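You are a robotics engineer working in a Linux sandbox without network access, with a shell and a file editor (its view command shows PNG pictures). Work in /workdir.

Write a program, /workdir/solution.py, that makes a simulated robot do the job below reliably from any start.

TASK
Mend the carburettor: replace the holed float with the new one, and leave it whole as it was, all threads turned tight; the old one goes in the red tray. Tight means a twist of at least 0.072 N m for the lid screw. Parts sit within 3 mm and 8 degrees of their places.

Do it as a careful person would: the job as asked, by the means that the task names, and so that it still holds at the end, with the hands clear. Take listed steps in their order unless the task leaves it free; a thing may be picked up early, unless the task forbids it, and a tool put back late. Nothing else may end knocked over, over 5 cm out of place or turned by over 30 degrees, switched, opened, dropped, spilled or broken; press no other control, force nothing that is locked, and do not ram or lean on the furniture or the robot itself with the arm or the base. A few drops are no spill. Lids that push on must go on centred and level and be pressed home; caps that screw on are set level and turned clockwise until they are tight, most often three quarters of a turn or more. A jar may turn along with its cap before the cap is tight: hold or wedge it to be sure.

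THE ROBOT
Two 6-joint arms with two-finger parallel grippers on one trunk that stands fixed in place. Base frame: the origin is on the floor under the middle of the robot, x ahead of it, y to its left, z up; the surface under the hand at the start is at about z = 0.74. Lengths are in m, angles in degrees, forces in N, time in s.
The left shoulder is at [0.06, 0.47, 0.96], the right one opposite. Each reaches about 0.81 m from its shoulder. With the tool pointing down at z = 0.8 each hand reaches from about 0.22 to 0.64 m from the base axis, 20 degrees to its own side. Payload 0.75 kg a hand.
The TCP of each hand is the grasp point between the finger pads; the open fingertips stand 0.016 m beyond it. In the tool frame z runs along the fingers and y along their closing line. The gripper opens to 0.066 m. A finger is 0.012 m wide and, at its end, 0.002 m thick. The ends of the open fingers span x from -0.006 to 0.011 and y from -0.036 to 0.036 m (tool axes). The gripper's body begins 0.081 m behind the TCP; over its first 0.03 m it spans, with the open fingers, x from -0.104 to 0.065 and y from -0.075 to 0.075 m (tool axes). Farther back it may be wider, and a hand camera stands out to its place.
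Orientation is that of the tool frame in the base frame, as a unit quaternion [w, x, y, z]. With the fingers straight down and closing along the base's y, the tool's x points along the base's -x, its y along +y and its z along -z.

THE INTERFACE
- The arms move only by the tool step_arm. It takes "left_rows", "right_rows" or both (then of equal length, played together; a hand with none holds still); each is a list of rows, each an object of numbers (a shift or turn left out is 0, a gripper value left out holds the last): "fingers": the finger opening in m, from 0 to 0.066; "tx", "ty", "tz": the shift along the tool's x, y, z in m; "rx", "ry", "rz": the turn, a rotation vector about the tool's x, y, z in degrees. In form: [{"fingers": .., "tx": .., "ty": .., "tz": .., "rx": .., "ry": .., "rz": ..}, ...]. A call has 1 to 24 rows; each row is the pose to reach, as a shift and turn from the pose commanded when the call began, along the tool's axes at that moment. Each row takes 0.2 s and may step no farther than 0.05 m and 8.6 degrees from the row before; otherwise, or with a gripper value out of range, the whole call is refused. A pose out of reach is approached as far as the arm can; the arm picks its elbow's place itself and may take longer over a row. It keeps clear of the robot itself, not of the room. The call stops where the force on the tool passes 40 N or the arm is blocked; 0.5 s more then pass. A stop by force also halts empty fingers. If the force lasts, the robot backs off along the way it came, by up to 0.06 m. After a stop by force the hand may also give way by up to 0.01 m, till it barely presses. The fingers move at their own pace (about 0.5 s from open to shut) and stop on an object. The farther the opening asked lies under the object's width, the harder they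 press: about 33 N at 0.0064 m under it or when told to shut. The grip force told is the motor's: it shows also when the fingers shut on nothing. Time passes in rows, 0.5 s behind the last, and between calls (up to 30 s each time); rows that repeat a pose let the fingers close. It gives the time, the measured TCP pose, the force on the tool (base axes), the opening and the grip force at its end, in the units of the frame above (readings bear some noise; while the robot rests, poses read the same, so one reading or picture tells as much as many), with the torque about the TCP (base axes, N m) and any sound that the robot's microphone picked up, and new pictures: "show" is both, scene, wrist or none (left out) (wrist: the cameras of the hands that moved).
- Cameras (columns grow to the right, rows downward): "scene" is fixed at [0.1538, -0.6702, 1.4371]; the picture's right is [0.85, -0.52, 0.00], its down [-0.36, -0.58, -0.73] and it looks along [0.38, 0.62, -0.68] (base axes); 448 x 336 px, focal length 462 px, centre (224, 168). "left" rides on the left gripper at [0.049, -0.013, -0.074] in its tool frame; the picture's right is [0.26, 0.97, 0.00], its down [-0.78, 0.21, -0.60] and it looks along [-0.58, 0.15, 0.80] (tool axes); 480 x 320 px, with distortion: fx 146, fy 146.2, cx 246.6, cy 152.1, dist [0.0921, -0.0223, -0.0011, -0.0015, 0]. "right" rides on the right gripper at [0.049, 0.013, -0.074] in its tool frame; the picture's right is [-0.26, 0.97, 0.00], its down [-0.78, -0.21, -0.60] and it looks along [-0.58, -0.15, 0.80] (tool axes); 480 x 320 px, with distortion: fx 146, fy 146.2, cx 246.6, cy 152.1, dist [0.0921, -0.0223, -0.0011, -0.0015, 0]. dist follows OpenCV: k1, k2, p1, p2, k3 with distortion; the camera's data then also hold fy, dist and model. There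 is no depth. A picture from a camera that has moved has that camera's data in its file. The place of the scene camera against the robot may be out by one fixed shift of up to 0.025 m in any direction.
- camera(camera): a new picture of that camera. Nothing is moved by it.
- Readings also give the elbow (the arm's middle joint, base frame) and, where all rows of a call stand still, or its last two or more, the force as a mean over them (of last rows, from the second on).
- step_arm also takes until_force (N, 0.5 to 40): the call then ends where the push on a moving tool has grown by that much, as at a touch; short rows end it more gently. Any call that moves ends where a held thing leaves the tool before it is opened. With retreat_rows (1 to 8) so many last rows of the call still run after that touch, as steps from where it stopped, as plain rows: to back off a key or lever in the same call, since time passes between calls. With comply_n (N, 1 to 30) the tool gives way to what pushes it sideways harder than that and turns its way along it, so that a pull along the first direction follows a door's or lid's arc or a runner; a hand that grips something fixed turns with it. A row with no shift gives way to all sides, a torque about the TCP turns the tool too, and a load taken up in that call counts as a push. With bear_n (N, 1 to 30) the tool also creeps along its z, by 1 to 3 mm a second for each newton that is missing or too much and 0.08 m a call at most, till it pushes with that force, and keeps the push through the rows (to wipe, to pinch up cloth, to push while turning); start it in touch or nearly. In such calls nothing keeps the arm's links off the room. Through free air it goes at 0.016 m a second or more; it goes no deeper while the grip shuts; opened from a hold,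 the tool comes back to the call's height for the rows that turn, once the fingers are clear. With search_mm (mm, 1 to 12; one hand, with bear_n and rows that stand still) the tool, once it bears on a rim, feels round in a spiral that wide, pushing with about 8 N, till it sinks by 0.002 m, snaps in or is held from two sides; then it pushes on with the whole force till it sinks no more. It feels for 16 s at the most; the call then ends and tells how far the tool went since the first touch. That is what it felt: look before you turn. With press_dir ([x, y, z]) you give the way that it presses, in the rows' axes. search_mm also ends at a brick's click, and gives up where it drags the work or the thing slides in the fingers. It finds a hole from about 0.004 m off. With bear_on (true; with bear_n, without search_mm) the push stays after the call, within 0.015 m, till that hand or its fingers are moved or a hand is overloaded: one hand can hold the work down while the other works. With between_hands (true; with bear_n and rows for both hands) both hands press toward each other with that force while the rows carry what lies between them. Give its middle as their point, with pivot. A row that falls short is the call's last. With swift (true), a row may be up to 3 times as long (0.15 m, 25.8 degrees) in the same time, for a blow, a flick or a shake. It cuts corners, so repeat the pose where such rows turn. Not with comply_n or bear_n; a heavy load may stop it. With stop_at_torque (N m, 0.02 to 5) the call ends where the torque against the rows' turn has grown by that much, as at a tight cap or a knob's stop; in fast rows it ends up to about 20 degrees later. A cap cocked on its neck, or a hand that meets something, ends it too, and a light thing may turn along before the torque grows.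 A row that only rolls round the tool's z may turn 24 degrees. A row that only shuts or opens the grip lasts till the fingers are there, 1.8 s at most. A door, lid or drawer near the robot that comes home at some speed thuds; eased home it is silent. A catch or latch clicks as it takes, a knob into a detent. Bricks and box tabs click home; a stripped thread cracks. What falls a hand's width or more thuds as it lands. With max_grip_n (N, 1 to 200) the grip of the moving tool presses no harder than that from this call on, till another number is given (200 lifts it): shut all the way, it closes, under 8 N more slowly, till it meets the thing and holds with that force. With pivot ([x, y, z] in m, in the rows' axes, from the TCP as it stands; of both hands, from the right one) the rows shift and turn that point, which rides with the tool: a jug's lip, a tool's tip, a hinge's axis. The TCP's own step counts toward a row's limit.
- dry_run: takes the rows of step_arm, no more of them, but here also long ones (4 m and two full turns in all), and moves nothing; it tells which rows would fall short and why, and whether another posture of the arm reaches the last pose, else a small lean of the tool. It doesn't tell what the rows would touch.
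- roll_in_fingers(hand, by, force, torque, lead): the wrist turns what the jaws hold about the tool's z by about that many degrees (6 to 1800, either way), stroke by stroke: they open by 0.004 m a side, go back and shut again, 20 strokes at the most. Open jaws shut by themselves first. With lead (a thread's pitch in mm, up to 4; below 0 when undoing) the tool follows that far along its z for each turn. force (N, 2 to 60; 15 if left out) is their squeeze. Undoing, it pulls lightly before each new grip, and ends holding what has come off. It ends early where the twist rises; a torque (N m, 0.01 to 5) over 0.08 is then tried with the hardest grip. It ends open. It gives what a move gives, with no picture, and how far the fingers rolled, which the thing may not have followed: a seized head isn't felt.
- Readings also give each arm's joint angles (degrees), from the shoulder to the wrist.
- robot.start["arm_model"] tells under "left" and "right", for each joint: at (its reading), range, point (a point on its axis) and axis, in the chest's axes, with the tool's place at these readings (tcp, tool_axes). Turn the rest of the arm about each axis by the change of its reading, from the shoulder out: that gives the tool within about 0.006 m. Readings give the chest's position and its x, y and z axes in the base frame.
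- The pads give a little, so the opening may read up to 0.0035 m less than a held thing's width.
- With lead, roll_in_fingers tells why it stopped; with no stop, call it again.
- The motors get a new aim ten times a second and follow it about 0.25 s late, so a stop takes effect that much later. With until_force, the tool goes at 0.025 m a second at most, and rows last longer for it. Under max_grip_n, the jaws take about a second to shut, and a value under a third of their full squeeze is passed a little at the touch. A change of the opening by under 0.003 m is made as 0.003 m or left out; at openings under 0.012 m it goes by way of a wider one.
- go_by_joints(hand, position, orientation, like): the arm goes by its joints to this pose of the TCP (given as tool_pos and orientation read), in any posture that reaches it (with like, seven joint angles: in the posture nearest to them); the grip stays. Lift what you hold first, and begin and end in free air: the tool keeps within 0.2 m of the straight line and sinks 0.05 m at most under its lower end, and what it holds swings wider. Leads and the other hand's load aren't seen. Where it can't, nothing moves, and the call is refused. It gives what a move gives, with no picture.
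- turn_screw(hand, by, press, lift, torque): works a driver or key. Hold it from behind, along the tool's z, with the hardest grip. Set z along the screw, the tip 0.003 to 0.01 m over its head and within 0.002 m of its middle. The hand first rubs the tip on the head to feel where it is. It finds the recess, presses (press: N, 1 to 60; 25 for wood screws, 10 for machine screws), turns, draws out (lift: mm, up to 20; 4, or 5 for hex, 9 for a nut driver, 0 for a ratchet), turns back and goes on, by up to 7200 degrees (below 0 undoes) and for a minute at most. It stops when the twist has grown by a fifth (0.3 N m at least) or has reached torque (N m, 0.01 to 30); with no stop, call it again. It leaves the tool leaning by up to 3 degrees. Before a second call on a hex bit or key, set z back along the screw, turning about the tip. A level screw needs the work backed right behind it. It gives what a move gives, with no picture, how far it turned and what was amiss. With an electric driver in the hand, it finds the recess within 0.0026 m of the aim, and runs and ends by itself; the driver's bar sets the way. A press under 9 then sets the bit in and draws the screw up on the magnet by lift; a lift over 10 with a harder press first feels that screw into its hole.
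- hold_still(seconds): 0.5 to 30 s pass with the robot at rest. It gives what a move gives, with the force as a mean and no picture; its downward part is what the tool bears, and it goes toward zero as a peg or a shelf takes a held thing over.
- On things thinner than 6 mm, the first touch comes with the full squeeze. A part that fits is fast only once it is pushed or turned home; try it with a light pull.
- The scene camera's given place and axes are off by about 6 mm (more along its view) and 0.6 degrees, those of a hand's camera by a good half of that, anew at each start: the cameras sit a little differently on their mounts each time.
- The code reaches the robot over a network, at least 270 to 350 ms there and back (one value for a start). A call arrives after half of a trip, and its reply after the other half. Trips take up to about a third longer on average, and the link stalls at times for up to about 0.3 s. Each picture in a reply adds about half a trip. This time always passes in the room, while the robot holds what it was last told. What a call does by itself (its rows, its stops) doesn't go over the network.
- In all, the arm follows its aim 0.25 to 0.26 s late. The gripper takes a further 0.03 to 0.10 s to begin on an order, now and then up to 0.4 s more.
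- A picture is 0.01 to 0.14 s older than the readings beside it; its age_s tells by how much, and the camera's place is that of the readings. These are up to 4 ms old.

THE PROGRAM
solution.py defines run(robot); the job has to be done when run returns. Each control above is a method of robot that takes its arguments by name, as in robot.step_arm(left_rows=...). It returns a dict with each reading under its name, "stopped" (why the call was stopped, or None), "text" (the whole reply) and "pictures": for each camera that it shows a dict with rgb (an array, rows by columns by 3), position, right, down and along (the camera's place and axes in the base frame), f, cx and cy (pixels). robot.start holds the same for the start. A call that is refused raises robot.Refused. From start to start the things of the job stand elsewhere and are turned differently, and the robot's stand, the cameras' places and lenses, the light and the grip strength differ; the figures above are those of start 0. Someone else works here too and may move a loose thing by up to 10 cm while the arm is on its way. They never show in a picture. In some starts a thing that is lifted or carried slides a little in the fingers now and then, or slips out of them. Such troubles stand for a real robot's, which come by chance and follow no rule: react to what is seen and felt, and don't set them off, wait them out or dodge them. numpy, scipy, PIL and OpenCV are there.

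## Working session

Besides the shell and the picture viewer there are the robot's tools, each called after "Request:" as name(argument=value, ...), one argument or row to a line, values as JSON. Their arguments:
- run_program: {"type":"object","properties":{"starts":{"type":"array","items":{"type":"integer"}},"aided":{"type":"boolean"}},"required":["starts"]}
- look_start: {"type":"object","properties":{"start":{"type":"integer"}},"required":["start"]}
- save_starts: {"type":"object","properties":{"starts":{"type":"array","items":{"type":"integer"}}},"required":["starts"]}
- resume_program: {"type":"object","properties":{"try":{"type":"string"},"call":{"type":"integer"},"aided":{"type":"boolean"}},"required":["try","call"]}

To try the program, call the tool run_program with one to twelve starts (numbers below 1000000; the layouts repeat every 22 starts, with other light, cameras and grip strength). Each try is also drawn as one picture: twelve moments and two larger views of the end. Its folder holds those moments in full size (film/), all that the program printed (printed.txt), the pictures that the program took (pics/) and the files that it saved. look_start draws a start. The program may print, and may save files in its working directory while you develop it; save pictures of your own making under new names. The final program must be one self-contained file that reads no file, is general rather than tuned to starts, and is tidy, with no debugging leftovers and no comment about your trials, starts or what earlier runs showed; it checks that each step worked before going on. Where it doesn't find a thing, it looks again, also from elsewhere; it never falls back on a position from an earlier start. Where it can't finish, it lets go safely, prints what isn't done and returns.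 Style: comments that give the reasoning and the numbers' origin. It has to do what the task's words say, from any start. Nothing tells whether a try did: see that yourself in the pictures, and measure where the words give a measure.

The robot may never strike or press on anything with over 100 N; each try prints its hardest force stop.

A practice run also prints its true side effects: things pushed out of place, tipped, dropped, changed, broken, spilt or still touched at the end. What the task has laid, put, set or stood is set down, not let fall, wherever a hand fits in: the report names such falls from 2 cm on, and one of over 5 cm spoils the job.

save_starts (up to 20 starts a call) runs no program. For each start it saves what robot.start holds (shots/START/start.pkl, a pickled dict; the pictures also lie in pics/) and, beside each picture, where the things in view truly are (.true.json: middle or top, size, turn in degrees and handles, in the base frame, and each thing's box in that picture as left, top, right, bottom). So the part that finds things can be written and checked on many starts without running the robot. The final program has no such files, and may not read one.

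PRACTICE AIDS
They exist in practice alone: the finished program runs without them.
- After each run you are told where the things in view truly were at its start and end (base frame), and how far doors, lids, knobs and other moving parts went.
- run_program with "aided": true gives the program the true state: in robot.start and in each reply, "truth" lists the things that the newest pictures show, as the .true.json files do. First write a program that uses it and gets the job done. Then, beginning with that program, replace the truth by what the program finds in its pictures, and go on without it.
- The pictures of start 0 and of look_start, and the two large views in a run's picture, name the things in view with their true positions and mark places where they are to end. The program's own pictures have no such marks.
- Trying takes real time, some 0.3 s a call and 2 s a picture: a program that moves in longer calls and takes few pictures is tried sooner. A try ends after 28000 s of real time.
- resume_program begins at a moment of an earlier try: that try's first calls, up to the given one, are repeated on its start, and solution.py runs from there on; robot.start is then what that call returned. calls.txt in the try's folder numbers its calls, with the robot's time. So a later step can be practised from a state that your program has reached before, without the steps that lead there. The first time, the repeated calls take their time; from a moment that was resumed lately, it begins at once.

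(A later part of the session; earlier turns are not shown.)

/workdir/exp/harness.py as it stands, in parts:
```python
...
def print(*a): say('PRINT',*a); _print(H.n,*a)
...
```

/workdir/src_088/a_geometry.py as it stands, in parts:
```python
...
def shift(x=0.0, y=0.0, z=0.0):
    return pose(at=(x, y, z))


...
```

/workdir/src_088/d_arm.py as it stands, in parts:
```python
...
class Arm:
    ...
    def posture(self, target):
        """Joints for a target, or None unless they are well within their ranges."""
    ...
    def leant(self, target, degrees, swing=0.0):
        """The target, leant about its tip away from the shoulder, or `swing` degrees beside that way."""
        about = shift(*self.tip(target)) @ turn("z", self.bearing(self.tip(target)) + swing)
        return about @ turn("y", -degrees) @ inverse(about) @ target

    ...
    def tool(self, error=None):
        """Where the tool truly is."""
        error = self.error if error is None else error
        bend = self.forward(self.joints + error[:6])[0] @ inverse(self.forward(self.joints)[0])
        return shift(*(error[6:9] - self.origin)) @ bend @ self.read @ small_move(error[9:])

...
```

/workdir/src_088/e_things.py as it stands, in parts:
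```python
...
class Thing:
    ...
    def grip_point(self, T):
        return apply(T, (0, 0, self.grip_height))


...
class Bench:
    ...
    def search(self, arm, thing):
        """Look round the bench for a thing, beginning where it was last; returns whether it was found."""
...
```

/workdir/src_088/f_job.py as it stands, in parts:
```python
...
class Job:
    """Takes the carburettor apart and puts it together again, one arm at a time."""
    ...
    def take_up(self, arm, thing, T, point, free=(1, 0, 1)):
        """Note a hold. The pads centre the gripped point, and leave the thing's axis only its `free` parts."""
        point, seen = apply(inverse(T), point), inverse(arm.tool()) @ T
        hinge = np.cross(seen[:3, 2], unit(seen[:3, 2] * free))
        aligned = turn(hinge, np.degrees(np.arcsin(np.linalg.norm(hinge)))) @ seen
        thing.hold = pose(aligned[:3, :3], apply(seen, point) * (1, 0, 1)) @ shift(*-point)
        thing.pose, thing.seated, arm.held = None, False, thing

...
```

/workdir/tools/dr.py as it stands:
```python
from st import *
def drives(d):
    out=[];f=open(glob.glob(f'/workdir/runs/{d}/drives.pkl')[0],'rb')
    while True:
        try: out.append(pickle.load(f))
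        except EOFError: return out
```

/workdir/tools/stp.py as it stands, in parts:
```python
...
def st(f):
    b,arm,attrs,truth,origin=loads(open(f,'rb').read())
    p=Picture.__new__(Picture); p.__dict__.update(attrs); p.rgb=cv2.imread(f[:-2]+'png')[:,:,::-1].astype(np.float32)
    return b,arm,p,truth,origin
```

```bash
cd /workdir; sed -n 330,640p src/f_job.py; cat exp/harness.py; cat tools/mk.py; cat tools/pl.sh
```

```text
        spot = bench.free_spot(thing, [arm], hand=apply(turn("z", across), (-0.1, 0, 0)))
        if spot is None:
            raise Failure(f"there is no room to stand the {thing.name} up")

        target = arm.within_reach(self.side_grip(arm, thing))
        arm.travel(arm.within_reach(target @ shift(z=-0.04)))
        bench.look(arm)
        arm.move(target, pace=0.005)
        arm.set_fingers(0)
        self.take_up(arm, thing, thing.pose, apply(target, thing.pad), (0, 1, 0) if is_lid else (1, 0, 1))
        self.rise(arm, 0.04)

        # The lid rights itself from a tilt of 70 degrees, a float from 45.
        x, y, _ = (DOWN @ thing.hold)[:3, 2]
        lean = turn("z", across) @ turn("y", -40 if is_lid else -60) @ turn("z", -np.degrees(np.arctan2(y, x)))
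        target = arm.within_reach(self.holding_at(arm, bench.resting(thing, pose((lean @ DOWN @ thing.hold)[:3, :3], spot[:3, 3]))))
        arm.travel(shift(z=0.02) @ target)
        self.lower(arm, target)
        thing.pose, arm.held = spot, None
        arm.set_fingers(0.025)
        arm.move(arm.within_reach(arm.tool() @ shift(z=-0.04)), pace=0.003)

    # -- screws

    def at_head(self, arm, screw, hole, height, yaw):
        """The fingers round a screw's head that stands `height` over a hole."""
        point = screw.grip_point(shift(z=height) @ hole)
        target = arm.within_reach(hand_pose(point, yaw, 0, screw.pad))
        # Leaning lowers a corner of the open fingertips, 7 mm from their middle.
        return shift(z=0.007 * np.sin(np.radians(tilt_of(target @ DOWN)))) @ target

    def inspect(self, arm, screw):
        """Look at a screw in the lid from close above, and measure how far its head stands out."""
        bench, hole = self.bench, self.bench.lid_hole(screw)
        for yaw in (-90, -70, -110):
            target = self.at_head(arm, screw, hole, 0, yaw * arm.side)
            if np.linalg.norm(arm.miss(target)[3:5]) > 0.025:
                arm.travel(arm.above(target, 0.035), fingers=screw.opening)
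                bench.look(arm)
            else:
                arm.set_fingers(screw.opening)
                self.rise(arm, (target - arm.tool())[2, 3] + 0.022)
            arm.move(arm.above(target, 0.015), pace=0.005)
            picture = bench.look(arm)
            lift = bench.head_lift(arm, picture, hole)
            if picture.located and lift is not None:
                screw.lift = float(np.clip(lift, 0, Screw.TRAVEL))
                return lift
        raise Failure(f"the {screw.name} cannot be seen in the lid")

    def straddle(self, arm, screw, hole):
        """Lower the open fingers on either side of a screw's head until their tips rest; returns whether they do.

        Only 2.8 mm of the head are straight-sided, and touch gives the height better than sight does.
        """
        return self.lower(arm, self.at_head(arm, screw, hole, 0, -90 * arm.side)) < 1.5 * MM

    def swivel(self, arm, screw, degrees, fingers, pace=20.0):
        """Turn the hand about a screw in the lid; returns whether it ends round the head with its tips on the lid."""
        rest = self.at_head(arm, screw, self.bench.lid_hole(screw), -MM, -90 * arm.side)
        arm.swivel(rest, screw.pad, degrees, fingers, pace)
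        off = apply(arm.tool(), screw.pad) - apply(rest, screw.pad)
        aside, lean = np.linalg.norm(off[:2]), tilt_of(arm.tool() @ DOWN) - tilt_of(rest @ DOWN)
        # A tip that has come down on the head stands at least 2.8 mm higher, but a centred one clears it.
        return aside < 2.5 * MM and lean < 3 and off[2] < (4 * MM if aside < 1.3 * MM else 1.6 * MM + screw.lift / 2)

    def regrip(self, arm, screw, sense):
        """Bring the open fingers round a screw's head, ready for a stroke."""
        hole, yaw = self.bench.lid_hole(screw), -90 * arm.side - sense * self.STROKE / 2
        for attempt in range(9):
            if attempt % 3 == 2:
                self.inspect(arm, screw)
            if apply(arm.tool(), screw.pad)[2] > hole[2, 3] + 0.011:
                self.straddle(arm, screw, hole)
            if self.swivel(arm, screw, yaw - yaw_of(arm.tool() @ DOWN), screw.opening):
                return
        raise Mishap(f"the fingers will not settle round the {screw.name}")

    def stroke(self, arm, screw, sense, degrees=STROKE, pace=20.0):
        """Turn a screw by a stroke of the wrist: anticlockwise for sense 1, clockwise for -1."""
        for attempt in range(6):
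            if attempt % 2:
                self.inspect(arm, screw)
            self.regrip(arm, screw, sense)
            self.swivel(arm, screw, sense * degrees, 0, pace)
            if abs(arm.opening - screw.width) < 1.2 * MM:
                screw.lift = float(np.clip(screw.lift + sense * self.RISE, 0, Screw.TRAVEL))
                return
        raise Mishap(f"the fingers keep missing the {screw.name}")

    def wind(self, arm, screw, sense, strokes, pace=20.0):
        for _ in range(strokes):
            self.stroke(arm, screw, sense, pace=pace)

    def draw_out(self, arm, screw):
        """Pull lightly on a screw while turning it; returns whether it came."""
        self.stroke(arm, screw, 1, self.STROKE - 25)
        low, point = arm.tool(), apply(arm.tool(), screw.pad)
        hold = inverse(low) @ self.bench.lid_hole(screw) @ shift(z=Screw.TRAVEL)
        # The arm is so soft that a thread which still holds just keeps it down.
        arm.move(shift(*point) @ shift(z=0.009) @ turn("z", 20) @ shift(*-point) @ low, pace=0.003, touching=True)
        if arm.opening > screw.width / 2 and arm.tool()[2, 3] - low[2, 3] > 0.004:
            self.take_up(arm, screw, arm.tool() @ hold, screw.grip_point(arm.tool() @ hold))
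            self.rise(arm, 0.012)
            return True
        self.lower(arm, low)
        return False

    def plant(self, arm, screw, hole, find_mouth, depth):
        """Stand the held screw `depth` deep in hole(screw), whose mouth find_mouth(arm, screw) looks for.

        With 1 mm of play it may take some pecks.
        """
        def target(place, depth):
            T = shift(*place[:3, 3] - bias) @ shift(y=aside, z=screw.foot - depth)
            return arm.within_reach(self.holding_at(arm, T, -90 * arm.side))

        bias = np.zeros(3)  # by which the hand tends to land beside its aim
        # The pads fix the screw's tip crosswise, but along them it may have tipped unseen.
        for tries, aside in enumerate(MM * np.array([0, 0, 0, 1.5, -1.5, 0, 3, -3, 1.5, -1.5, 0, 4.5, -4.5])):
            mouth = find_mouth(arm, screw)
            arm.move(arm.above(target(mouth, 0.002), 0.043))
            arm.move(arm.above(target(mouth, 0.002), 0.015), pace=0.005)
            self.bench.fit_screw_hold(arm, self.bench.look(arm))
            if self.lower(arm, target(mouth, 0.002)) < 1.2 * MM:
                if np.linalg.norm((hole(screw) - mouth)[:2, 3]) > 2 * MM:
                    # The shank draws a turned lid back until the tip is over the thread.
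                    arm.move(target(hole(screw), 0.005), pace=0.002, touching=True)
                # Beside the thread the tip stands 3 mm higher, and the screw would fall over if let go.
                if self.lower(arm, target(hole(screw), depth)) < (1.3 + 0.1 * tries) * MM:
                    self.release(arm).pose = None
                    return
            bias[:2] += 0.4 * (arm.tip(arm.tool()) - mouth[:3, 3] - (0, aside, 0))[:2]
            self.rise(arm, 0.045)
        raise Failure(f"the {screw.name} will not go into its hole")

    def find_block_hole(self, arm, screw):
        hole = self.bench.block_hole(screw)
        arm.travel(self.at_head(arm, screw, hole, 0.055, -90 * arm.side))
        self.confirm(self.bench.look(arm), self.bench.block)
        return self.bench.block_hole(screw)

    def find_lid_hole(self, arm, screw):
        """Without its screws, the lid turns on its spigot at a touch."""
        self.over_chamber(arm)
        self.bench.spot_lid(arm)
        return turn("z", yaw_of(self.bench.lid.pose)) @ self.bench.lid_hole(screw)

    def unscrew(self, arm, screw):
        """Undo a screw until it comes away in the fingers."""
        for _ in range(8):
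            lift = self.inspect(arm, screw)
            if lift > 0.9 * MM:
                break
            self.wind(arm, screw, 1, 3, pace=4.0)  # a tight screw gives way only slowly to fingers
            self.wind(arm, screw, 1, 9)
        else:
            raise Failure(f"the {screw.name} will not come undone")
        for _ in range(8):
            self.wind(arm, screw, 1, max(round((Screw.TRAVEL - screw.lift) / self.RISE), 0) + 2)
            if self.draw_out(arm, screw):
                return
        raise Failure(f"the {screw.name} will not come out")

    def take_out(self, screw):
        """Unscrew a screw and stand it in the block; on its flat tip on the bench if the block is too far off."""
        bench, arm = self.bench, self.use(screw.arm)
        if not arm.held:
            self.unscrew(arm, screw)
        if bench.block.pose is not None and arm.distance(bench.block_hole(screw)[:3, 3]) < UPRIGHT_REACH + 0.015:
            self.plant(arm, screw, bench.block_hole, self.find_block_hole, 0.003)
            screw.in_block = True
        else:
            self.set_aside(arm)

    def fetch(self, arm, screw):
        """Pick up a parked screw, with the fingertips 1 mm under its head.

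        It would be cocked if they closed off its middle, or touched the light block and dragged it along.
        """
        bench = self.bench

        def round_head(T, lean):
            # Leaning lowers the fingertips' corner on the camera's side, which then holds best.
            point = screw.grip_point(shift(z=0.002 * np.sin(np.radians(lean)) - 0.0022) @ T)
            return hand_pose(point, -90 * arm.side, lean, screw.pad + (MM, 0, 0))

        def target(height):
            return arm.above(arm.within_reach(round_head(screw.pose, lean)), height)

        def find(picture):
            if not bench.spot_screw(arm, picture, screw):
                raise Mishap(f"the {screw.name} is not where it was stood")

        # With its elbow bent by 33 degrees the arm misses the lid's hole by 2 mm, and from 48 degrees by 0.5 mm.
        planted = shift(z=SHANK * MM) @ bench.lid_hole(screw)
        lean = next((lean for lean in range(0, 20, 2) if arm.elbow(round_head(planted, lean)) >= 48), 20)
        screw.pose = bench.place_of(arm, screw)
        for height, go in ((0.05, arm.travel), (0.016, arm.move)):
            go(target(height), 0.02)
            picture = bench.look(arm)
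            if screw.in_block:
                self.confirm(picture, bench.block)
                screw.pose = bench.place_of(arm, screw)
        find(picture)
        for leeway in (0.6, 0.7, 0.8, 1.0, 1.3, np.inf):
            arm.move(target(0), pace=0.003)
            find(bench.look(arm))
            if np.all(np.abs(arm.miss(target(0))[3:]) < MM * leeway * np.array([2, 1, 2])):
                break
            arm.move(target(0.016), pace=0.004)
        self.grip(arm, screw, screw.pose)
        screw.in_block = False
        self.rise(arm, 0.02)

    def put_back(self, screw):
        """Stand a parked screw in its hole in the lid."""
        bench, arm = self.bench, self.use(screw.arm)
        if screw.in_block or screw.pose is not None:
            self.fetch(arm, screw)
        if arm.held:
            self.plant(arm, screw, bench.lid_hole, self.find_lid_hole, 0.006)
        screw.seated, bench.lid.pose = True, SEAT
        # Until it is turned, it stands out by the thread's travel or a little more.
        if not any(2 * MM < self.inspect(arm, screw) < 7 * MM for _ in range(3)):
            raise Failure(f"the {screw.name} does not stand in its hole")

    def tighten(self, screw):
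        """Run a screw down until its head is on the lid, and then turn it tight."""
        arm = self.use(screw.arm)
        for _ in range(8):
            if self.inspect(arm, screw) < 0.7 * MM:
                break
            self.wind(arm, screw, -1, max(round(screw.lift / self.RISE) - 2, 4))
        else:
            raise Failure(f"the {screw.name} does not go down its thread")
        if screw.owed is None:
            self.wind(arm, screw, -1, 8)
            screw.owed = int(np.clip(6 + 2.5 * (33 - arm.grip), 6, 40))
        while screw.owed:
            self.stroke(arm, screw, -1, pace=4.0)
            screw.owed -= 1
        self.inspect(arm, screw)

    # -- steps

    def remove_lid(self):
        self.move_aside(self.bench.lid, [])

    def remove_old_float(self):
        bench, thing = self.bench, self.bench.old_float
        if thing.dropped:
            self.find(thing)
        if not bench.in_tray(thing.pose):
            self.carry(thing, lambda: bench.tray.pose, self.put_in_tray)

    def fit_new_float(self):
        def put(arm):
            self.fit_in(arm, FLOAT_SEAT, (RIM - CHAMBER_FLOOR) * MM, arm.bearing((0, 0)))

        bench, thing = self.bench, self.bench.new_float
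        self.carry(thing, lambda: FLOAT_SEAT, put)
        self.over_chamber(self.arm)
        if bench.in_chamber(self.arm, bench.look(self.arm)) is not thing:
            thing.seated, thing.dropped = False, True
            raise Mishap("the new float does not show in the chamber")

    def replace_lid(self):
        bench = self.bench
        self.carry(bench.lid, lambda: SEAT, lambda arm: self.fit_in(arm, SEAT, SPIGOT * MM, None))
        self.over_chamber(self.arm)
        if not bench.spot_lid(self.arm) or abs(yaw_of(bench.lid.pose)) > 6:
            raise Mishap("the lid does not sit square on the chamber")

    def steps(self):
        right, left = self.bench.screws
        return [
            ("find the carburettor and the parts", self.survey),
            ("take the right screw out", self.take_out, right),
            ("take the left screw out", self.take_out, left),
            ("lift the lid off", self.remove_lid),
            ("put the holed float in the red tray", self.remove_old_float),
            ("put the new float in the chamber", self.fit_new_float),
            ("put the lid back on", self.replace_lid),
            ("put the left screw back", self.put_back, left),
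            ("put the right screw back", self.put_back, right),
            ("tighten the right screw", self.tighten, right),
            ("tighten the left screw", self.tighten, left),
        ]


def run(robot):
    job = Job(robot)
    steps = job.steps()
    try:
        while steps:
            job.persist(*steps[0][1:])
            steps.pop(0)
        print("The carburettor is mended.")
    except (Failure, robot.Refused) as trouble:
        print(f"Giving up: {trouble}. Not done: " + "; ".join(step[0] for step in steps) + ".")
    try:
        job.free_hand()
        if job.arm.held:
            job.set_aside(job.arm)
        job.park(job.arm)
    except (Failure, robot.Refused) as trouble:
        print(f"The hand could not be drawn back: {trouble}.")


# ======================= development harness (not part of the final program)
import pickle, io, base64, zlib, functools, traceback
np.set_printoptions(precision=1, suppress=True, linewidth=220)
class H: truth=[]; n=0; time=0; origin=None; pics=0; job=None; depth=0
class Counted:
    def __init__(s,robot): s.__dict__['r']=robot
    def __getattr__(s,k):
        v=getattr(s.r,k)
        if k in('start','Refused'): return v
        def f(**a):
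            H.n+=1; r=v(**a); H.time=r.get('time',H.time); H.reply=r
            if r.get('truth') and k=='camera': H.truth=r['truth']
            if k!='camera' and (r.get('sound') or (r.get('stopped') and 'until_force' not in a)): say('!!',r.get('sound'),r.get('stopped'))
            return r
        return f
_print=print
def say(*a):
    with open('log.txt','a') as f: _print(f'{H.n:4d} {H.time:6.0f} '+' '*H.depth,*a,file=f)
    if a[0] in('DONE','FAILED','!!'): _print(H.n,*a)
def print(*a): say('PRINT',*a); _print(H.n,*a)
def mm(T): return (T[:3,3]*1000).round(1)
def show(T): return f"{mm(T)} yaw {yaw_of(T@DOWN):.0f} lean {tilt_of(T@DOWN):.1f}"
TN={'lid':'float chamber lid','holed float':'holed float','new float':'new float','screw block':'screw block','red tray':'red tray','left screw':'lid screw','right screw':'lid screw'}
MID={'lid':17,'holed float':26,'new float':26,'screw block':6,'red tray':11,'left screw':-2.7,'right screw':-2.7}
def vs(thing,T):
    if T is None: return 'None'
    c=apply(T,(0,0,MID[thing.name]*MM))*1000
    s=f'{thing.name} est {c} y{yaw_of(T):.0f} t{tilt_of(T):.0f}'
    ts=[t for t in H.truth if t['name']==TN[thing.name] and 'centre' in t]
    if ts and H.origin is not None:
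        t=min(ts,key=lambda t:np.linalg.norm((np.array(t['centre'])-H.origin)*1000-c))
        s+=f" ERR {c-(np.array(t['centre'])-H.origin)*1000} true y{t['yaw']:.0f} t{t['tilt']}"
    return s
def after(cls,name,f):
    g=getattr(cls,name)
    @functools.wraps(g)
    def w(*a,**k):
        r=g(*a,**k); f(r,*a,**k); return r
    setattr(cls,name,w)
def traced(cls,name):
    g=getattr(cls,name)
    @functools.wraps(g)
    def w(s,*a,**k):
        say('>',name,*[getattr(x,'name',getattr(x,'hand',x if isinstance(x,(int,float)) else '')) for x in a]); H.depth+=1
        try: return g(s,*a,**k)
        finally: H.depth-=1
    setattr(cls,name,w)
_look=Arm.look
def look(arm):
    p=_look(arm); p.before=arm.tool(); p.n=H.n
    cv2.imwrite(f'p{H.n:04d}.png',p.rgb[:,:,::-1].astype(np.uint8))
    if H.origin is None:
        for t in H.truth:
            if t['name']=='float chamber lid' and 'centre' in t: H.origin=np.r_[t['centre'][:2],.74]
    return p
Arm.look=look
def dumps(obj):
    class P(pickle.Pickler):
        def persistent_id(s,o):
            if isinstance(o,Counted): return 'robot'
            if isinstance(o,type) and globals().get(o.__name__) is o: return o.__name__
    b=io.BytesIO(); P(b).dump(obj); return zlib.compress(b.getvalue())
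def loads(b,robot=None):
    class U(pickle.Unpickler):
        def persistent_load(s,i): return robot if i=='robot' else globals()[i]
    r=U(io.BytesIO(zlib.decompress(b))).load()
    if isinstance(r[0],Job):
        for a,c in zip(r[0].bench.things,Bench().things):
            for k in ('solids','points','foot','size','radius'): setattr(a,k,getattr(c,k))
            a.__dict__.setdefault('dropped',False)
        for a in r[0].arms:
            if 'lead' in a.__dict__: l=a.__dict__.pop('lead'); a.droop=np.zeros(6); a.command=a.aim(a.joints,l)
    return r
def on_locate(f,b,arm,p,reaches): p.fit=f
after(Bench,'locate',on_locate)
def on_look(p,b,arm):
    say('look',arm.hand[0],show(arm.tool()),f'{p.fit.matched}/{p.fit.seen}',p.located,'corr',(arm.tool()-p.before)[:3,3]*1000,round(angle_of(inverse(p.before)@arm.tool()),1))
    open(f'p{H.n:04d}.st','wb').write(dumps((b,arm,{k:v for k,v in p.__dict__.items() if k not in('rgb','masks','fit')},H.truth,H.origin)))
after(Bench,'look',on_look)
after(Bench,'find_carburettor',lambda r,b,arm:say('carb',r,arm.hand,(arm.origin-arm.error[6:9])*1000,arm.error[:6]))
after(Bench,'spot',lambda r,b,arm,p,t:say('spot',r,vs(t,t.pose) if r else t.name))
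after(Bench,'fit_hold',lambda r,b,arm,p:say('hold',r,apply(arm.held.hold,(0,0,arm.held.grip_height))*1000,vs(arm.held,arm.tool()@arm.held.hold)))
after(Bench,'fit_screw_hold',lambda r,b,arm,p:say('hold',apply(arm.held.hold,(0,0,.0017))*1000,vs(arm.held,arm.tool()@arm.held.hold)))
after(Bench,'spot_screw',lambda r,b,arm,p,s:say('screw',r,apply(inverse(arm.tool())@s.pose,(0,0,.0017))*1000,vs(s,s.pose)))
def on_lift(r,b,arm,p,h):
    s=b.screws[int(h[1,3]>0)]; say('lift',None if r is None else round(r*1000,1),'expected',round(s.lift*1000,1),vs(s,h@shift(z=r or 0)))
after(Bench,'head_lift',on_lift)
after(Bench,'spot_lid',lambda r,b,arm:say('lid check',r,round(yaw_of(b.lid.pose),1),vs(b.lid,b.lid.pose)[-14:],getattr(b,'fits','')))
after(Job,'straddle',lambda r,j,arm,s,h:say('straddle',r,(apply(arm.tool(),s.pad)-h[:3,3])*1000))
def on_sw(r,j,arm,s,deg,f,pace=20.):
    off=(apply(arm.tool(),s.pad)-j.bench.lid_hole(s)[:3,3])*1000; t=tilt_of(arm.tool()@DOWN)
    H.sw.append(np.r_[f>0,np.linalg.norm(off[:2]),off[2],t,r])
    if VERB or not r and f: say('sw',r,round(deg),off,round(t,1),arm.opening)
H.sw=[]
after(Job,'swivel',on_sw)
def sw_stats():
    a=np.array(H.sw); H.sw=[]
    for o in (1,0):
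        b=a[a[:,0]==o] if len(a) else []
        if len(b): say('   sw','open' if o else 'shut',len(b),'ok',int(b[:,4].sum()),'xy',np.percentile(b[:,1],[50,90]),'z',np.percentile(b[:,2],[0,50,90,100]),'tilt',np.percentile(b[:,3],[50,100]))
VERB=0
def on_wind(r,j,arm,s,sense,n,pace=20):
    if H.origin is not None and (pace<20 or n==8):
        arm.robot.camera(camera=arm.hand); say('  wound',round(arm.grip,1),vs(s,j.bench.lid_hole(s)))
after(Job,'wind',on_wind)
after(Bench,'free_spot',lambda r,b,t,*a,**k:say('free',None if r is None else mm(r)))
after(Job,'lower',lambda r,j,arm,T:say('lowered',round(r*1000,1)))
after(Job,'grip',lambda r,j,arm,t,T:say('grip',arm.opening,arm.grip,show(arm.tool()),apply(t.hold,(0,0,t.grip_height))*1000))
after(Job,'draw_out',lambda r,j,arm,s:say('draw',r,arm.opening,show(arm.tool())))
_fm=fit_mount
def fit_mount(n,s):
    r=_fm(n,s); say('mount',(r[0]-n)[:3,3]*1000,round(r[1],2)); return r
for n in 'use park calibrate pick set_down set_aside put_in_tray fit_in move_aside plant fetch wind release free_hand stand_up'.split():
    if n!='use': traced(Job,n)
traced(Bench,'search')
_move=Arm.move
def move(arm,T,fingers=None,pace=.025,touching=False):
    r=_move(arm,T,fingers,pace,touching)
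    if pace<=.003: say('down to z',round(arm.tip(T)[2]*1000,1),'off',(arm.tip(arm.tool())-arm.tip(T))*1000,'fz',arm.force[2],'elbow',round(arm.joints[2]))
    return r
Arm.move=move
CP=None; STOP=99
_run=run
def run(robot):
    robot=Counted(robot)
    if CP: job,k0,H.n,H.origin=loads(base64.b64decode(CP),robot)
    else: job,k0=Job(robot),0
    H.job=job
    try:
        for k,step in enumerate(job.steps()):
            if k<k0: continue
            if k>=STOP: return
            open(f'cp{k:02d}_{H.n}.st','wb').write(dumps((job,k,H.n,H.origin)))
            say('=====',k,step[0]); job.persist(*step[1:]); sw_stats()
        say('DONE')
    except (Failure,robot.Refused) as e:
        say('FAILED',repr(e)); say(traceback.format_exc()[-1500:])
    job.free_hand(); job.park(job.arm)
_drive=Arm.drive
def drive(arm,path,leads,fingers=None,**k):
    touching=False
    j,l,b,T=arm.joints,arm.lead(),arm.read,arm.tool()
    r=_drive(arm,path,leads,fingers,**k)
    g=arm.joints
    with open('drives.pkl','ab') as f: pickle.dump(dict(n=H.n,hand=arm.hand,j=j,lead=l,path=np.array(path),leads=np.array([l if x is None else x for x in leads]),droop=arm.droop,cmd=arm.command,read=arm.read,gone=(arm.joints if g is None else g)-j,touch=touching,stop=r['stopped'],held=arm.held and arm.held.name,T0=T,T1=arm.tool(),f=r[arm.hand+'_ft_force'],k=k),f)
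    return r
Arm.drive=drive
import sys,glob,base64
s=''.join(open(f).read() for f in sorted(glob.glob('/workdir/src/*.py')))
a=sys.argv[1:]
if a!=['final']:
    s+=open('/workdir/exp/harness.py').read()
    for x in a:
        if x.endswith('.st'): s+=f"CP={base64.b64encode(open(x,'rb').read())!r}\n"
        elif '=' in x: s+=x+'\n'
        else: s+=open(f'/workdir/exp/{x}.py').read()
open('/workdir/solution.py','w').write(s); compile(s,'s','exec')
#!/bin/bash
# planting summary of a log
grep -E '===== (in|7|8)|grip|hold .*screw est|down to z (65|63|61|59|62)\.0|lid check|PRINT|FAILED|!!' $1 | sed -n '/===== [i7]/,$p' | cut -c13-150 | sed 's/screw est.*ERR/ERR/; s/grip \(0.00[0-9]*\).*lean/grip \1 lean/'
```

```bash
cd /workdir; ls runs | grep 088; for s in 92 100; do echo "#### $s"; bash tools/pl.sh runs/088_start$s/log.txt | cut -c1-120 | head -70; done
```

```text
088_start100
088_start101
088_start102
088_start103
088_start105
088_start88
088_start92
088_start93
088_start94
088_start95
088_start97
088_start99
#### 92
 ===== 7 put the left screw back
  grip 0.008 lean 0.2 [ 5.  -0.  11.7]
  lid check True -0.2 ] true y-90 t0 
  hold [ 4.2 -0.  13.7] left ERR [ 0.4 -0.1  0.6] true y-19 t2
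  down to z 65.0 off [-0.2 -0.3  0.6] fz 0.2 elbow 70
  down to z 61.0 off [ 0.1 -0.2  3.1] fz 3.7 elbow 70
 ===== 8 put the right screw back
  grip 0.0076 lean 0.2 [ 3.8  0.  11.4]
  lid check True -0.1 ] true y-90 t0 
  hold [ 4.   0.  13.4] right ERR [-0.2 -0.3  1.1] true y-101 t3
  down to z 65.0 off [-0.3 -0.9 -0.3] fz 3.1 elbow 82
  down to z 61.0 off [-0.3 -0.7  3.7] fz 7.3 elbow 82
  lid check True -0.8 ] true y-90 t0 
  hold [ 4.6  0.  13.4] right ERR [-0.5 -1.2  1.7] true y-104 t3
  down to z 65.0 off [0.9 0.9 6.9] fz 8.1 elbow 82
  lid check True -0.1 ] true y-90 t0 
  hold [ 4.4  0.  13.4] right ERR [-0.2 -1.   1.6] true y-104 t3
  down to z 65.0 off [ 0.2 -0.3  0.1] fz 1.3 elbow 82
  down to z 61.0 off [ 0.3 -0.3  3.8] fz 8.9 elbow 82
  !! None stopped in row 8 (right hand): the held thing left the tool; the commanded pose is now the measured one
 PRINT Trying again: the right screw slipped out of the fingers.
#### 100
 ===== 7 put the left screw back
  grip 0.0075 lean 0.1 [ 4.   0.  11.9]
  lid check True -0.3 ] true y-90 t0 
  hold [ 4.2  0.  13.9] left ERR [ 0.4 -0.8  1.5] true y26 t3
  down to z 65.0 off [ 0.1 -0.8 -0.2] fz -0.1 elbow 57
  down to z 61.0 off [ 0.2 -0.5  3.8] fz 4.8 elbow 56
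  down to z 59.0 off [ 0.3 -0.3  5.7] fz 6.6 elbow 56
  lid check True -0.1 ] true y-90 t0 
  hold [ 4.6  0.  13.9] left ERR [-0.3 -1.4  1.6] true y26 t3
  down to z 65.0 off [ 0.2 -0.1 -0. ] fz -0.3 elbow 57
  down to z 61.0 off [0.4 0.1 3.9] fz 3.9 elbow 57
  down to z 59.0 off [0.3 0.  5.7] fz 7.2 elbow 56
  lid check True 0.2 ] true y-89 t0 
  hold [ 5.6  0.  13.9] left ERR [ 0.5 -1.4  1.6] true y26 t4
  down to z 65.0 off [ 0.6 -0.6 -0.1] fz 0.1 elbow 56
  down to z 61.0 off [ 0.5 -0.3  3.8] fz 5.9 elbow 56
  down to z 59.0 off [ 0.5 -0.4  5.8] fz 6.0 elbow 56
  lid check True 0.3 ] true y-89 t0 
  hold [ 6.4  0.  13.9] left ERR [-0.1 -1.2  1.8] true y26 t3
  down to z 65.0 off [1.  1.8 6.8] fz 6.2 elbow 55
  lid check True -0.0 ] true y-90 t0 
  hold [ 6.2  0.  13.9] left ERR [-0.1 -0.8  1.8] true y26 t3
  down to z 65.0 off [-0.   0.6  2.1] fz 1.3 elbow 57
  down to z 61.0 off [0.9 0.6 4. ] fz 3.6 elbow 57
  down to z 59.0 off [0.8 0.6 5.9] fz 5.1 elbow 57
  lid check True 0.7 ] true y-89 t0 
  hold [ 5.2  0.  13.9] left ERR [-0.  -0.1  2. ] true y26 t3
  down to z 65.0 off [ 1.3 -0.1  0.2] fz -0.3 elbow 57
  down to z 61.0 off [1.1 0.3 4. ] fz 8.8 elbow 57
  !! None stopped in row 5 (right hand): the held thing left the tool; the commanded pose is now the measured one
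 PRINT Trying again: the left screw slipped out of the fingers.
 ===== 8 put the right screw back
  grip 0.0075 lean 0.2 [ 3.8  0.  12.5]
  lid check True 0.9 ] true y-88 t0 
  hold [ 3.6  0.  14.5] right ERR [-0.1 -0.6  1.2] true y-111 t3
  down to z 65.0 off [-0.5 -1.3 -0. ] fz 0.3 elbow 75
  down to z 61.0 off [-0.1 -0.5  2.6] fz 10.1 elbow 75
```

```bash
cd /workdir; cat > tools/t19.py <<'E'
import re,glob,sys,numpy as np
rows=[]
for f in sorted(glob.glob('runs/*/log.txt')):
    n=int(f.split('/')[1][:3])
    if n<int(sys.argv[1]): continue
    L=open(f).read().split('\n'); err=None
    for i,l in enumerate(L):
        m=re.search(r'hold \[.*screw est.*ERR \[(.*?)\] true y\S+ t(\S+)',l)
        if m: err=np.array(m[1].split(),float); tilt=m[2]
        m=re.search(r'down to z 61.0 off \[(.*?)\] fz (\S+)',l)
        if m and err is not None:
            off=np.array(m[1].split(),float)
            nxt=' '.join(L[i+1:i+6])
            low=re.search(r'lowered (\S+)',nxt)
            rows.append((float(low[1]) if low else off[2]-2,err[2],f.split('/')[1],'release' in nxt,'left the tool' in nxt,float(m[2]),tilt,off[:2]-err[:2]))
for r in sorted(rows,key=lambda r:r[0]): print(f'read {r[0]:5.1f} err {r[1]:4.1f} true {r[0]-r[1]:5.1f}',*r[2:])
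E
./py tools/t19.py 80 | awk '{print}' | cut -c1-110 | tail -130
```

```text
read  -0.8 err -0.4 true  -0.4 088_start105 True False 2.3 4 [ 0.4 -0.7]
read  -0.6 err -0.7 true   0.1 088_start101 True False 8.1 2 [0.2 0.3]
read  -0.6 err -0.1 true  -0.5 088_start94 True False 4.0 3 [-0.1 -1.5]
read  -0.5 err -0.5 true   0.0 088_start95 True False 5.6 4 [0.3 0.5]
read  -0.4 err -0.7 true   0.3 088_start102 True False 1.6 6 [0.7 0.1]
read  -0.4 err -0.3 true  -0.1 088_start105 True False 4.6 2 [-0.3  0.2]
read  -0.4 err -0.6 true   0.2 088_start88 True False 5.0 4 [-0.3  0.3]
read  -0.2 err  0.1 true  -0.3 088_start88 True False 4.7 5 [0.3 0.3]
read  -0.2 err -0.2 true   0.0 088_start94 True False 5.4 4 [ 0.1 -0.1]
read  -0.1 err -0.5 true   0.4 088_start102 True False 3.5 4 [0.8 0.2]
read  -0.1 err -0.0 true  -0.1 088_start99 True False 9.6 3 [-0.2  0.6]
read   0.1 err  0.2 true  -0.1 088_start103 True False 6.5 3 [ 0. -1.]
read   0.1 err  0.2 true  -0.1 088_start95 True False 1.5 1 [-0.3  0.3]
read   0.3 err  0.6 true  -0.3 088_start103 True False 6.2 2 [ 0.4 -0.1]
read   0.3 err  0.2 true   0.1 088_start93 True False 3.3 3 [-0.5 -0. ]
read   0.3 err  0.4 true  -0.1 088_start99 True False 4.3 4 [0.3 1.1]
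read   0.6 err  1.2 true  -0.6 088_start100 True False 10.1 3 [0.  0.1]
read   0.8 err -0.1 true   0.9 088_start97 True False 3.4 3 [ 0.2 -0.1]
read   0.9 err  1.0 true  -0.1 088_start101 True False 5.6 3 [ 0.  -0.2]
read   0.9 err  0.2 true   0.7 088_start97 True False 3.9 4 [0.3 0. ]
read   1.0 err  1.0 true   0.0 088_start93 True False 4.7 3 [-0.3  0.4]
read   1.1 err  0.6 true   0.5 088_start92 True False 3.7 2 [-0.3 -0.1]
read   1.7 err  1.5 true   0.2 088_start100 False False 4.8 3 [-0.2  0.3]
read   1.7 err  1.6 true   0.1 088_start100 False False 3.9 3 [0.7 1.5]
read   1.7 err  1.1 true   0.6 088_start92 False False 7.3 3 [-0.1 -0.4]
read   1.8 err  1.6 true   0.2 088_start100 False False 5.9 4 [0.  1.1]
read   1.8 err -0.7 true   2.5 088_start105 False False 3.6 15 [ 1.7 -0.1]
read   1.8 err  1.6 true   0.2 088_start92 False True 8.9 3 [0.5 0.7]
read   1.9 err  1.8 true   0.1 088_start100 False False 3.6 3 [1.  1.4]
read   2.0 err  2.0 true   0.0 088_start100 False True 8.8 3 [1.1 0.4]
read   2.5 err -0.1 true   2.6 088_start102 False False 8.5 7 [2.6 0.4]
```

```bash
cd /workdir; cat exp/cyc.py; cat tools/ed.py; ls runs/076_start1 | grep cp; grep -n -B12 -A6 "cannot reach" runs/088_start95/log.txt | cut -c1-170
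```

```text
def run(robot):
    robot=Counted(robot)
    job,k0,H.n,H.origin=loads(base64.b64decode(CP),robot)
    s=job.bench.screws[SIDE>0]
    try:
        for k in range(NC):
            say('===== in',k); job.persist(job.put_back,s)
            say('===== out',k); job.persist(job.take_out,s)
        say('DONE')
    except (Failure,robot.Refused) as e: say('FAILED',repr(e)); say(traceback.format_exc()[-900:])
def sub(f,a,b):
    f='/workdir/'+f; s=open(f).read(); assert s.count(a)==1,(f,a,s.count(a)); open(f,'w').write(s.replace(a,b))
def between(f,a,b,new):
    f='/workdir/'+f; s=open(f).read(); assert s.count(a)==1,(f,a,s.count(a)); i=s.index(a); j=s.index(b,i) if b else len(s); open(f,'w').write(s[:i]+new+s[j:])
cp00_0.st
cp01_22.st
cp02_105.st
cp03_185.st
cp04_204.st
cp05_224.st
cp06_283.st
cp07_306.st
163- 268    613    > park right
164- 271    624    > calibrate left
165- 278    634     mount [ 1.6 -2.5 -9.1] 0.76
166- 279    634     carb True left [478.1 -99.8 740.5] [-0.6  0.1 -0.   4.  -0.7  1.5]
167- 281    639     look l [-10.3  51.4 175. ] yaw -102 lean 24.3 132/145 True corr [-0.4 -0.6  1.5] 0.2
168- 283    643     look l [ -4.5  55.7 149.6] yaw -53 lean 23.4 140/154 True corr [-0.   0.7 -0.7] 0.4
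169- 286    648     look l [-22.2  73.8 189.5] yaw -13 lean 21.1 127/139 True corr [0.2 0.2 0.5] 0.1
170- 289    653    look l [131.1 149.6 124.6] yaw -38 lean 34.5 41/49 True corr [-0.5  0.4  0. ] 0.2
171- 289    653    spot True new float est [134.8 147.1  26. ] y37 t0 ERR [ 0.8 -0.9  0. ] true y25 t0
172- 291    657    look l [131.8 147.2  78.4] yaw -38 lean 32.9 38/45 True corr [-0.1 -0.7 -0.2] 0.0
173- 291    657    spot True new float est [134.5 147.7  26.1] y36 t0 ERR [ 0.5 -0.3  0.1] true y25 t0
174- 294    664    grip 0.0106 27.3 [133.6 148.1  48.5] yaw -38 lean 27.8 [3.1 0.  7.9]
175: 294    664  PRINT Trying again: the left hand cannot reach that far.
176- 294    664  > free_hand
177- 295    666   > set_aside left
178- 295    666    free [ -5. 190.   0.]
179- 298    672    look l [ -7.6 193.1 160.7] yaw -43 lean 27.8 81/94 True corr [-0.9 -0.5 -0.2] 0.3
180- 298    672    free [ -5. 190.   0.]
181- 298    672    > set_down left  -42.749906647256125
```

```bash
cd /workdir; grep -n -B14 -A16 "does not show" runs/088_start100/log.txt | cut -c1-170; cat tools/stp.py
```

```text
139- 258    612   down to z 58.0 off [ 1.1 -0.9  0.3] fz 1.4 elbow 18
140- 258    612   lowered -1.7
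141- 259    616   down to z 28.0 off [  7.4 -11.6  38.7] fz 17.9 elbow 24
142- 259    616   lowered 36.7
143- 262    619   look l [ -5.    4.8 143.3] yaw -57 lean 27.8 131/160 True corr [ 0.1 -0.1  0.3] 0.1
144- 262    619   hold True [7.  0.  7.6] new float est [ -5.    6.6 119.4] y26 t5 ERR [-1.   2.6 -1.6] true y47 t8
145- 264    622   look l [ -0.7  -0.6 127.4] yaw -57 lean 26.3 145/171 True corr [-0.1 -0.1  0.2] 0.1
146- 264    622   hold True [ 7.  -0.   6.6] new float est [ -1.8   2.  104.5] y26 t3 ERR [-1.8  3.  -0.5] true y46 t9
147- 265    626   down to z 58.0 off [0.  0.1 1.7] fz 0.3 elbow 22
148- 265    626   lowered -0.3
149- 266    630   down to z 28.0 off [ 0.1 -0.1  3.5] fz 7.8 elbow 26
150- 266    630   lowered 1.5
151- 266    630   > release left
152- 272    641  look l [ -0.2 -32.9 146.9] yaw -90 lean 32.0 101/113 True corr [ 0.5 -0.1 -0.4] 0.2
153: 272    641  PRINT Trying again: the new float does not show in the chamber.
154- 272    641  > free_hand
155- 274    645  > search left new float
156- 276    648   look l [-19.   51.6 218.1] yaw -57 lean 22.1 107/144 True corr [ 0.2 -0.2  0. ] 0.2
157- 276    648   spot True new float est [ 0.  0. 56.] y0 t0 ERR [1. 2. 1.] true y45 t0
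158- 279    652   look l [-11.5  37.7 153.5] yaw -57 lean 18.8 130/153 True corr [ 0.  -0.   0.2] 0.0
159- 279    652   spot True new float est [ 0.  0. 56.] y0 t0 ERR [1. 2. 1.] true y45 t0
160- 279    652  > pick right new float 0
161- 279    652   > park left
162- 285    668   look r [  0.5   0.2 154.4] yaw 46 lean 7.2 173/177 True corr [ 0.3  0.1 -0.1] 0.2
163- 285    668   spot True new float est [ 0.  0. 56.] y0 t0 ERR [1. 2. 1.] true y45 t0
164- 287    671   look r [  0.3  -0.4 106.8] yaw 46 lean 5.1 182/189 True corr [ 0.2 -0.4  0.1] 0.1
165- 287    671   spot True new float est [ 0.  0. 56.] y0 t0 ERR [1. 2. 1.] true y45 t0
166- 290    678   grip 0.0105 29.5 [ 0.7  1.7 80.7] yaw 46 lean 0.1 [ 1.8  0.  10.7]
167- 291    681  > fit_in right  0.034 46.06488531259042
168- 293    683   look r [ -2.5  -0.9 145.4] yaw 46 lean 6.6 154/157 True corr [ 0.1  0.2 -0.1] 0.1
169- 293    683   hold True [ 3.1  0.1 10.5] new float est [ -2.2  -2.1 120.7] y-0 t6 ERR [-0.2 -0.1  0.7] true y45 t7
from dr import *
import glob,os,time,re
np.set_printoptions(precision=1,suppress=True,linewidth=200)
def st(f):
    b,arm,attrs,truth,origin=loads(open(f,'rb').read())
    p=Picture.__new__(Picture); p.__dict__.update(attrs); p.rgb=cv2.imread(f[:-2]+'png')[:,:,::-1].astype(np.float32)
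    return b,arm,p,truth,origin
```

```bash
cd /workdir; cat > tools/t20.py <<'E'
import re,glob,sys,numpy as np
for f in sorted(glob.glob('runs/*/log.txt')):
    n=int(f.split('/')[1][:3])
    if n<int(sys.argv[1]): continue
    s=open(f).read()
    m=re.search(r'===== 5.*?(===== 6|$)',s,re.S)
    if not m: continue
    t=m[0]
    print(f.split('/')[1],re.findall(r'> (?:pick|fit_in) (\w+(?: new float \S+)?)',t),re.findall(r'down to z (?:58|28).0 off \[(.*?)\] fz \S+ elbow (\d+)',t))
E
./py tools/t20.py 60 | sed 's/  */ /g' | cut -c1-230
cat > tools/t21.py <<'E'
from stp import *
b,arm,p,tr,o=st('runs/088_start95/p0291.st')
D=drives('088_start95')
d=[x for x in D if x['n']<=294][-1]
print(d['n'],d['j']+d['gone'],arm.limits.T,arm.error[:6])
arm.joints=d['j']+d['gone']; arm.read=d['read']
j=Job.__new__(Job); j.bench=b
j.take_up(arm,b.new_float,b.new_float.pose,b.new_float.grip_point(b.new_float.pose))
T=shift(z=.045)@arm.tool()
for l in range(0,46,3): print(l,arm.posture(arm.leant(T,l)))
E
./py tools/t21.py
```

```text
068_start29 ['left new float 28', 'right new float 0', 'right'] [('-0.1 0.5 1. ', '48'), ('0.5 0.7 1.2', '50')]
068_start3 ['left new float 14', 'left new float 16', 'left'] [(' 1. -0.7 -0.6', '40'), (' 1.6 -0.8 1. ', '42')]
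068_start32 ['left new float 8', 'right new float 0', 'right'] [('-0.9 0.4 -0.4', '48'), ('-1. -0.4 0.6', '50')]
068_start36 ['left new float 0', 'right new float 0', 'right'] [('-0.1 1.2 -1. ', '64'), ('0.8 1.4 1.7', '65')]
068_start5 ['right new float 14', 'right'] [('-2.7 -2.1 -0.7', '79'), ('-1.4 -0.1 2.8', '79')]
068_start8 ['right new float 24', 'right'] [('-2.4 -1.2 -0.5', '85'), ('-1.1 -0.7 2.9', '86')]
076_start1 ['left', 'right new float 0', 'right'] [(' 0.6 0.2 -0.9', '49'), ('1.2 1.5 2.2', '50')]
076_start10 ['left', 'right new float 0', 'right'] [('-0.5 0.6 0.9', '48'), ('-0.4 -0.5 1. ', '49')]
076_start16 ['left', 'right new float 0', 'right'] [('0.6 0.3 1.1', '63'), ('1.2 0.6 2. ', '65')]
076_start2 ['left new float 4', 'left'] [(' 0.2 -0.5 -0.1', '43'), (' 0.3 -0.9 0.9', '44')]
076_start3 ['left new float 14', 'left'] [(' 1.2 0.2 -0.5', '32'), (' 0.7 -1.9 0.6', '34')]
076_start32 ['left', 'right new float 0', 'right'] [(' 1.3 -0.7 1.4', '47'), ('-1.1 0.8 0.5', '49')]
076_start41 ['left new float 6', 'left'] [(' 0.6 -0.8 1.3', '45'), (' 0.8 -1.2 2. ', '47')]
076_start8 ['right new float 24', 'right'] [('-3. -2.4 0.4', '85'), ('-0.9 -0.6 2.9', '86')]
088_start100 ['left new float 22', 'left', 'right new float 0', 'right'] [(' 1.1 -0.9 0.3', '18'), (' 7.4 -11.6 38.7', '24'), ('0. 0.1 1.7', '22'), (' 0.1 -0.1 3.5', '26'), ('-0.4 -0.1 0.2', '67'), ('1.6 1.9 2.2', '68')]
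088_start101 ['right new float 0', 'right'] [(' 0.7 -0.4 0.8', '63'), ('1.7 0.2 2.7', '64')]
088_start102 ['left', 'right new float 0', 'right'] [('-0.1 -0.4 -0.5', '63'), ('0.5 1.2 2.3', '65')]
088_start103 ['right', 'right new float 0', 'right'] [(' 0.1 -1.2 -0.3', '72'), ('-0.4 -0.8 2.2', '73')]
088_start105 ['left', 'right new float 0', 'right'] [(' 0.4 -0.6 -0.2', '60'), ('1.2 0.2 1.7', '62')]
088_start88 ['right new float 0', 'right'] [('-0.7 -0.9 0.3', '76'), ('1.1 0.1 2.3', '77')]
088_start92 ['right new float 0', 'right'] [('0.6 0.9 5.3', '68'), ('2. 1.9 3.6', '70')]
088_start93 ['right new float 14', 'right'] [('-1.2 -1.2 -0.5', '79'), ('-0.8 0.3 2.2', '80')]
088_start94 ['right new float 24', 'right'] [(' 0.9 -0.6 6.6', '101'), ('-2.2 -2. -1.3', '111'), (' 0.5 -0.5 3. ', '111')]
088_start95 ['left', 'left', 'right new float 0', 'right'] [('-0.5 0.4 0.3', '47'), ('-0.7 0.6 1.7', '49')]
088_start97 ['right', 'right new float 0', 'right'] [('0.2 0.1 0.6', '53'), (' 1.1 -0.2 1.7', '56')]
088_start99 ['right new float 0', 'right'] [('-0.2 -0. 0. ', '64'), ('-0. 0.3 0.7', '66')]
293 [37.8 69.6 28.8 -3.8 54.  -2.1] [[-175. -104.    2. -175. -105. -175.]
 [ 175.   70.  178.  175.  126.  175.]] [-0.2  0.3  0.4  3.9 -1.2  1.8]
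0 None
3 [37.8 60.9 38.5 -3.8 50.  -2. ]
6 [37.8 57.5 46.6 -3.8 42.4 -2.1]
9 [37.8 54.9 53.  -3.8 35.6 -2.1]
12 [37.8 52.9 58.5 -3.8 29.1 -2.1]
15 [37.8 51.3 63.1 -3.7 23.  -2.1]
18 [37.8 50.2 67.3 -3.7 17.  -2.2]
21 [37.8 49.3 70.9 -3.5 11.3 -2.3]
24 [37.8 48.7 74.2 -3.   5.6 -2.8]
27 [37.8 48.4 77.  -6.9  0.   1. ]
30 [37.8 48.4 79.5 -4.5 -5.4 -1.4]
33 [ 37.8  48.6  81.7  -4.2 -10.8  -1.7]
36 [ 37.8  49.   83.5  -4.1 -16.1  -1.8]
39 [ 37.8  49.7  85.   -4.1 -21.2  -1.8]
42 [ 37.8  50.5  86.3  -4.1 -26.3  -1.8]
45 [ 37.8  51.6  87.1  -4.  -31.3  -1.9]
```

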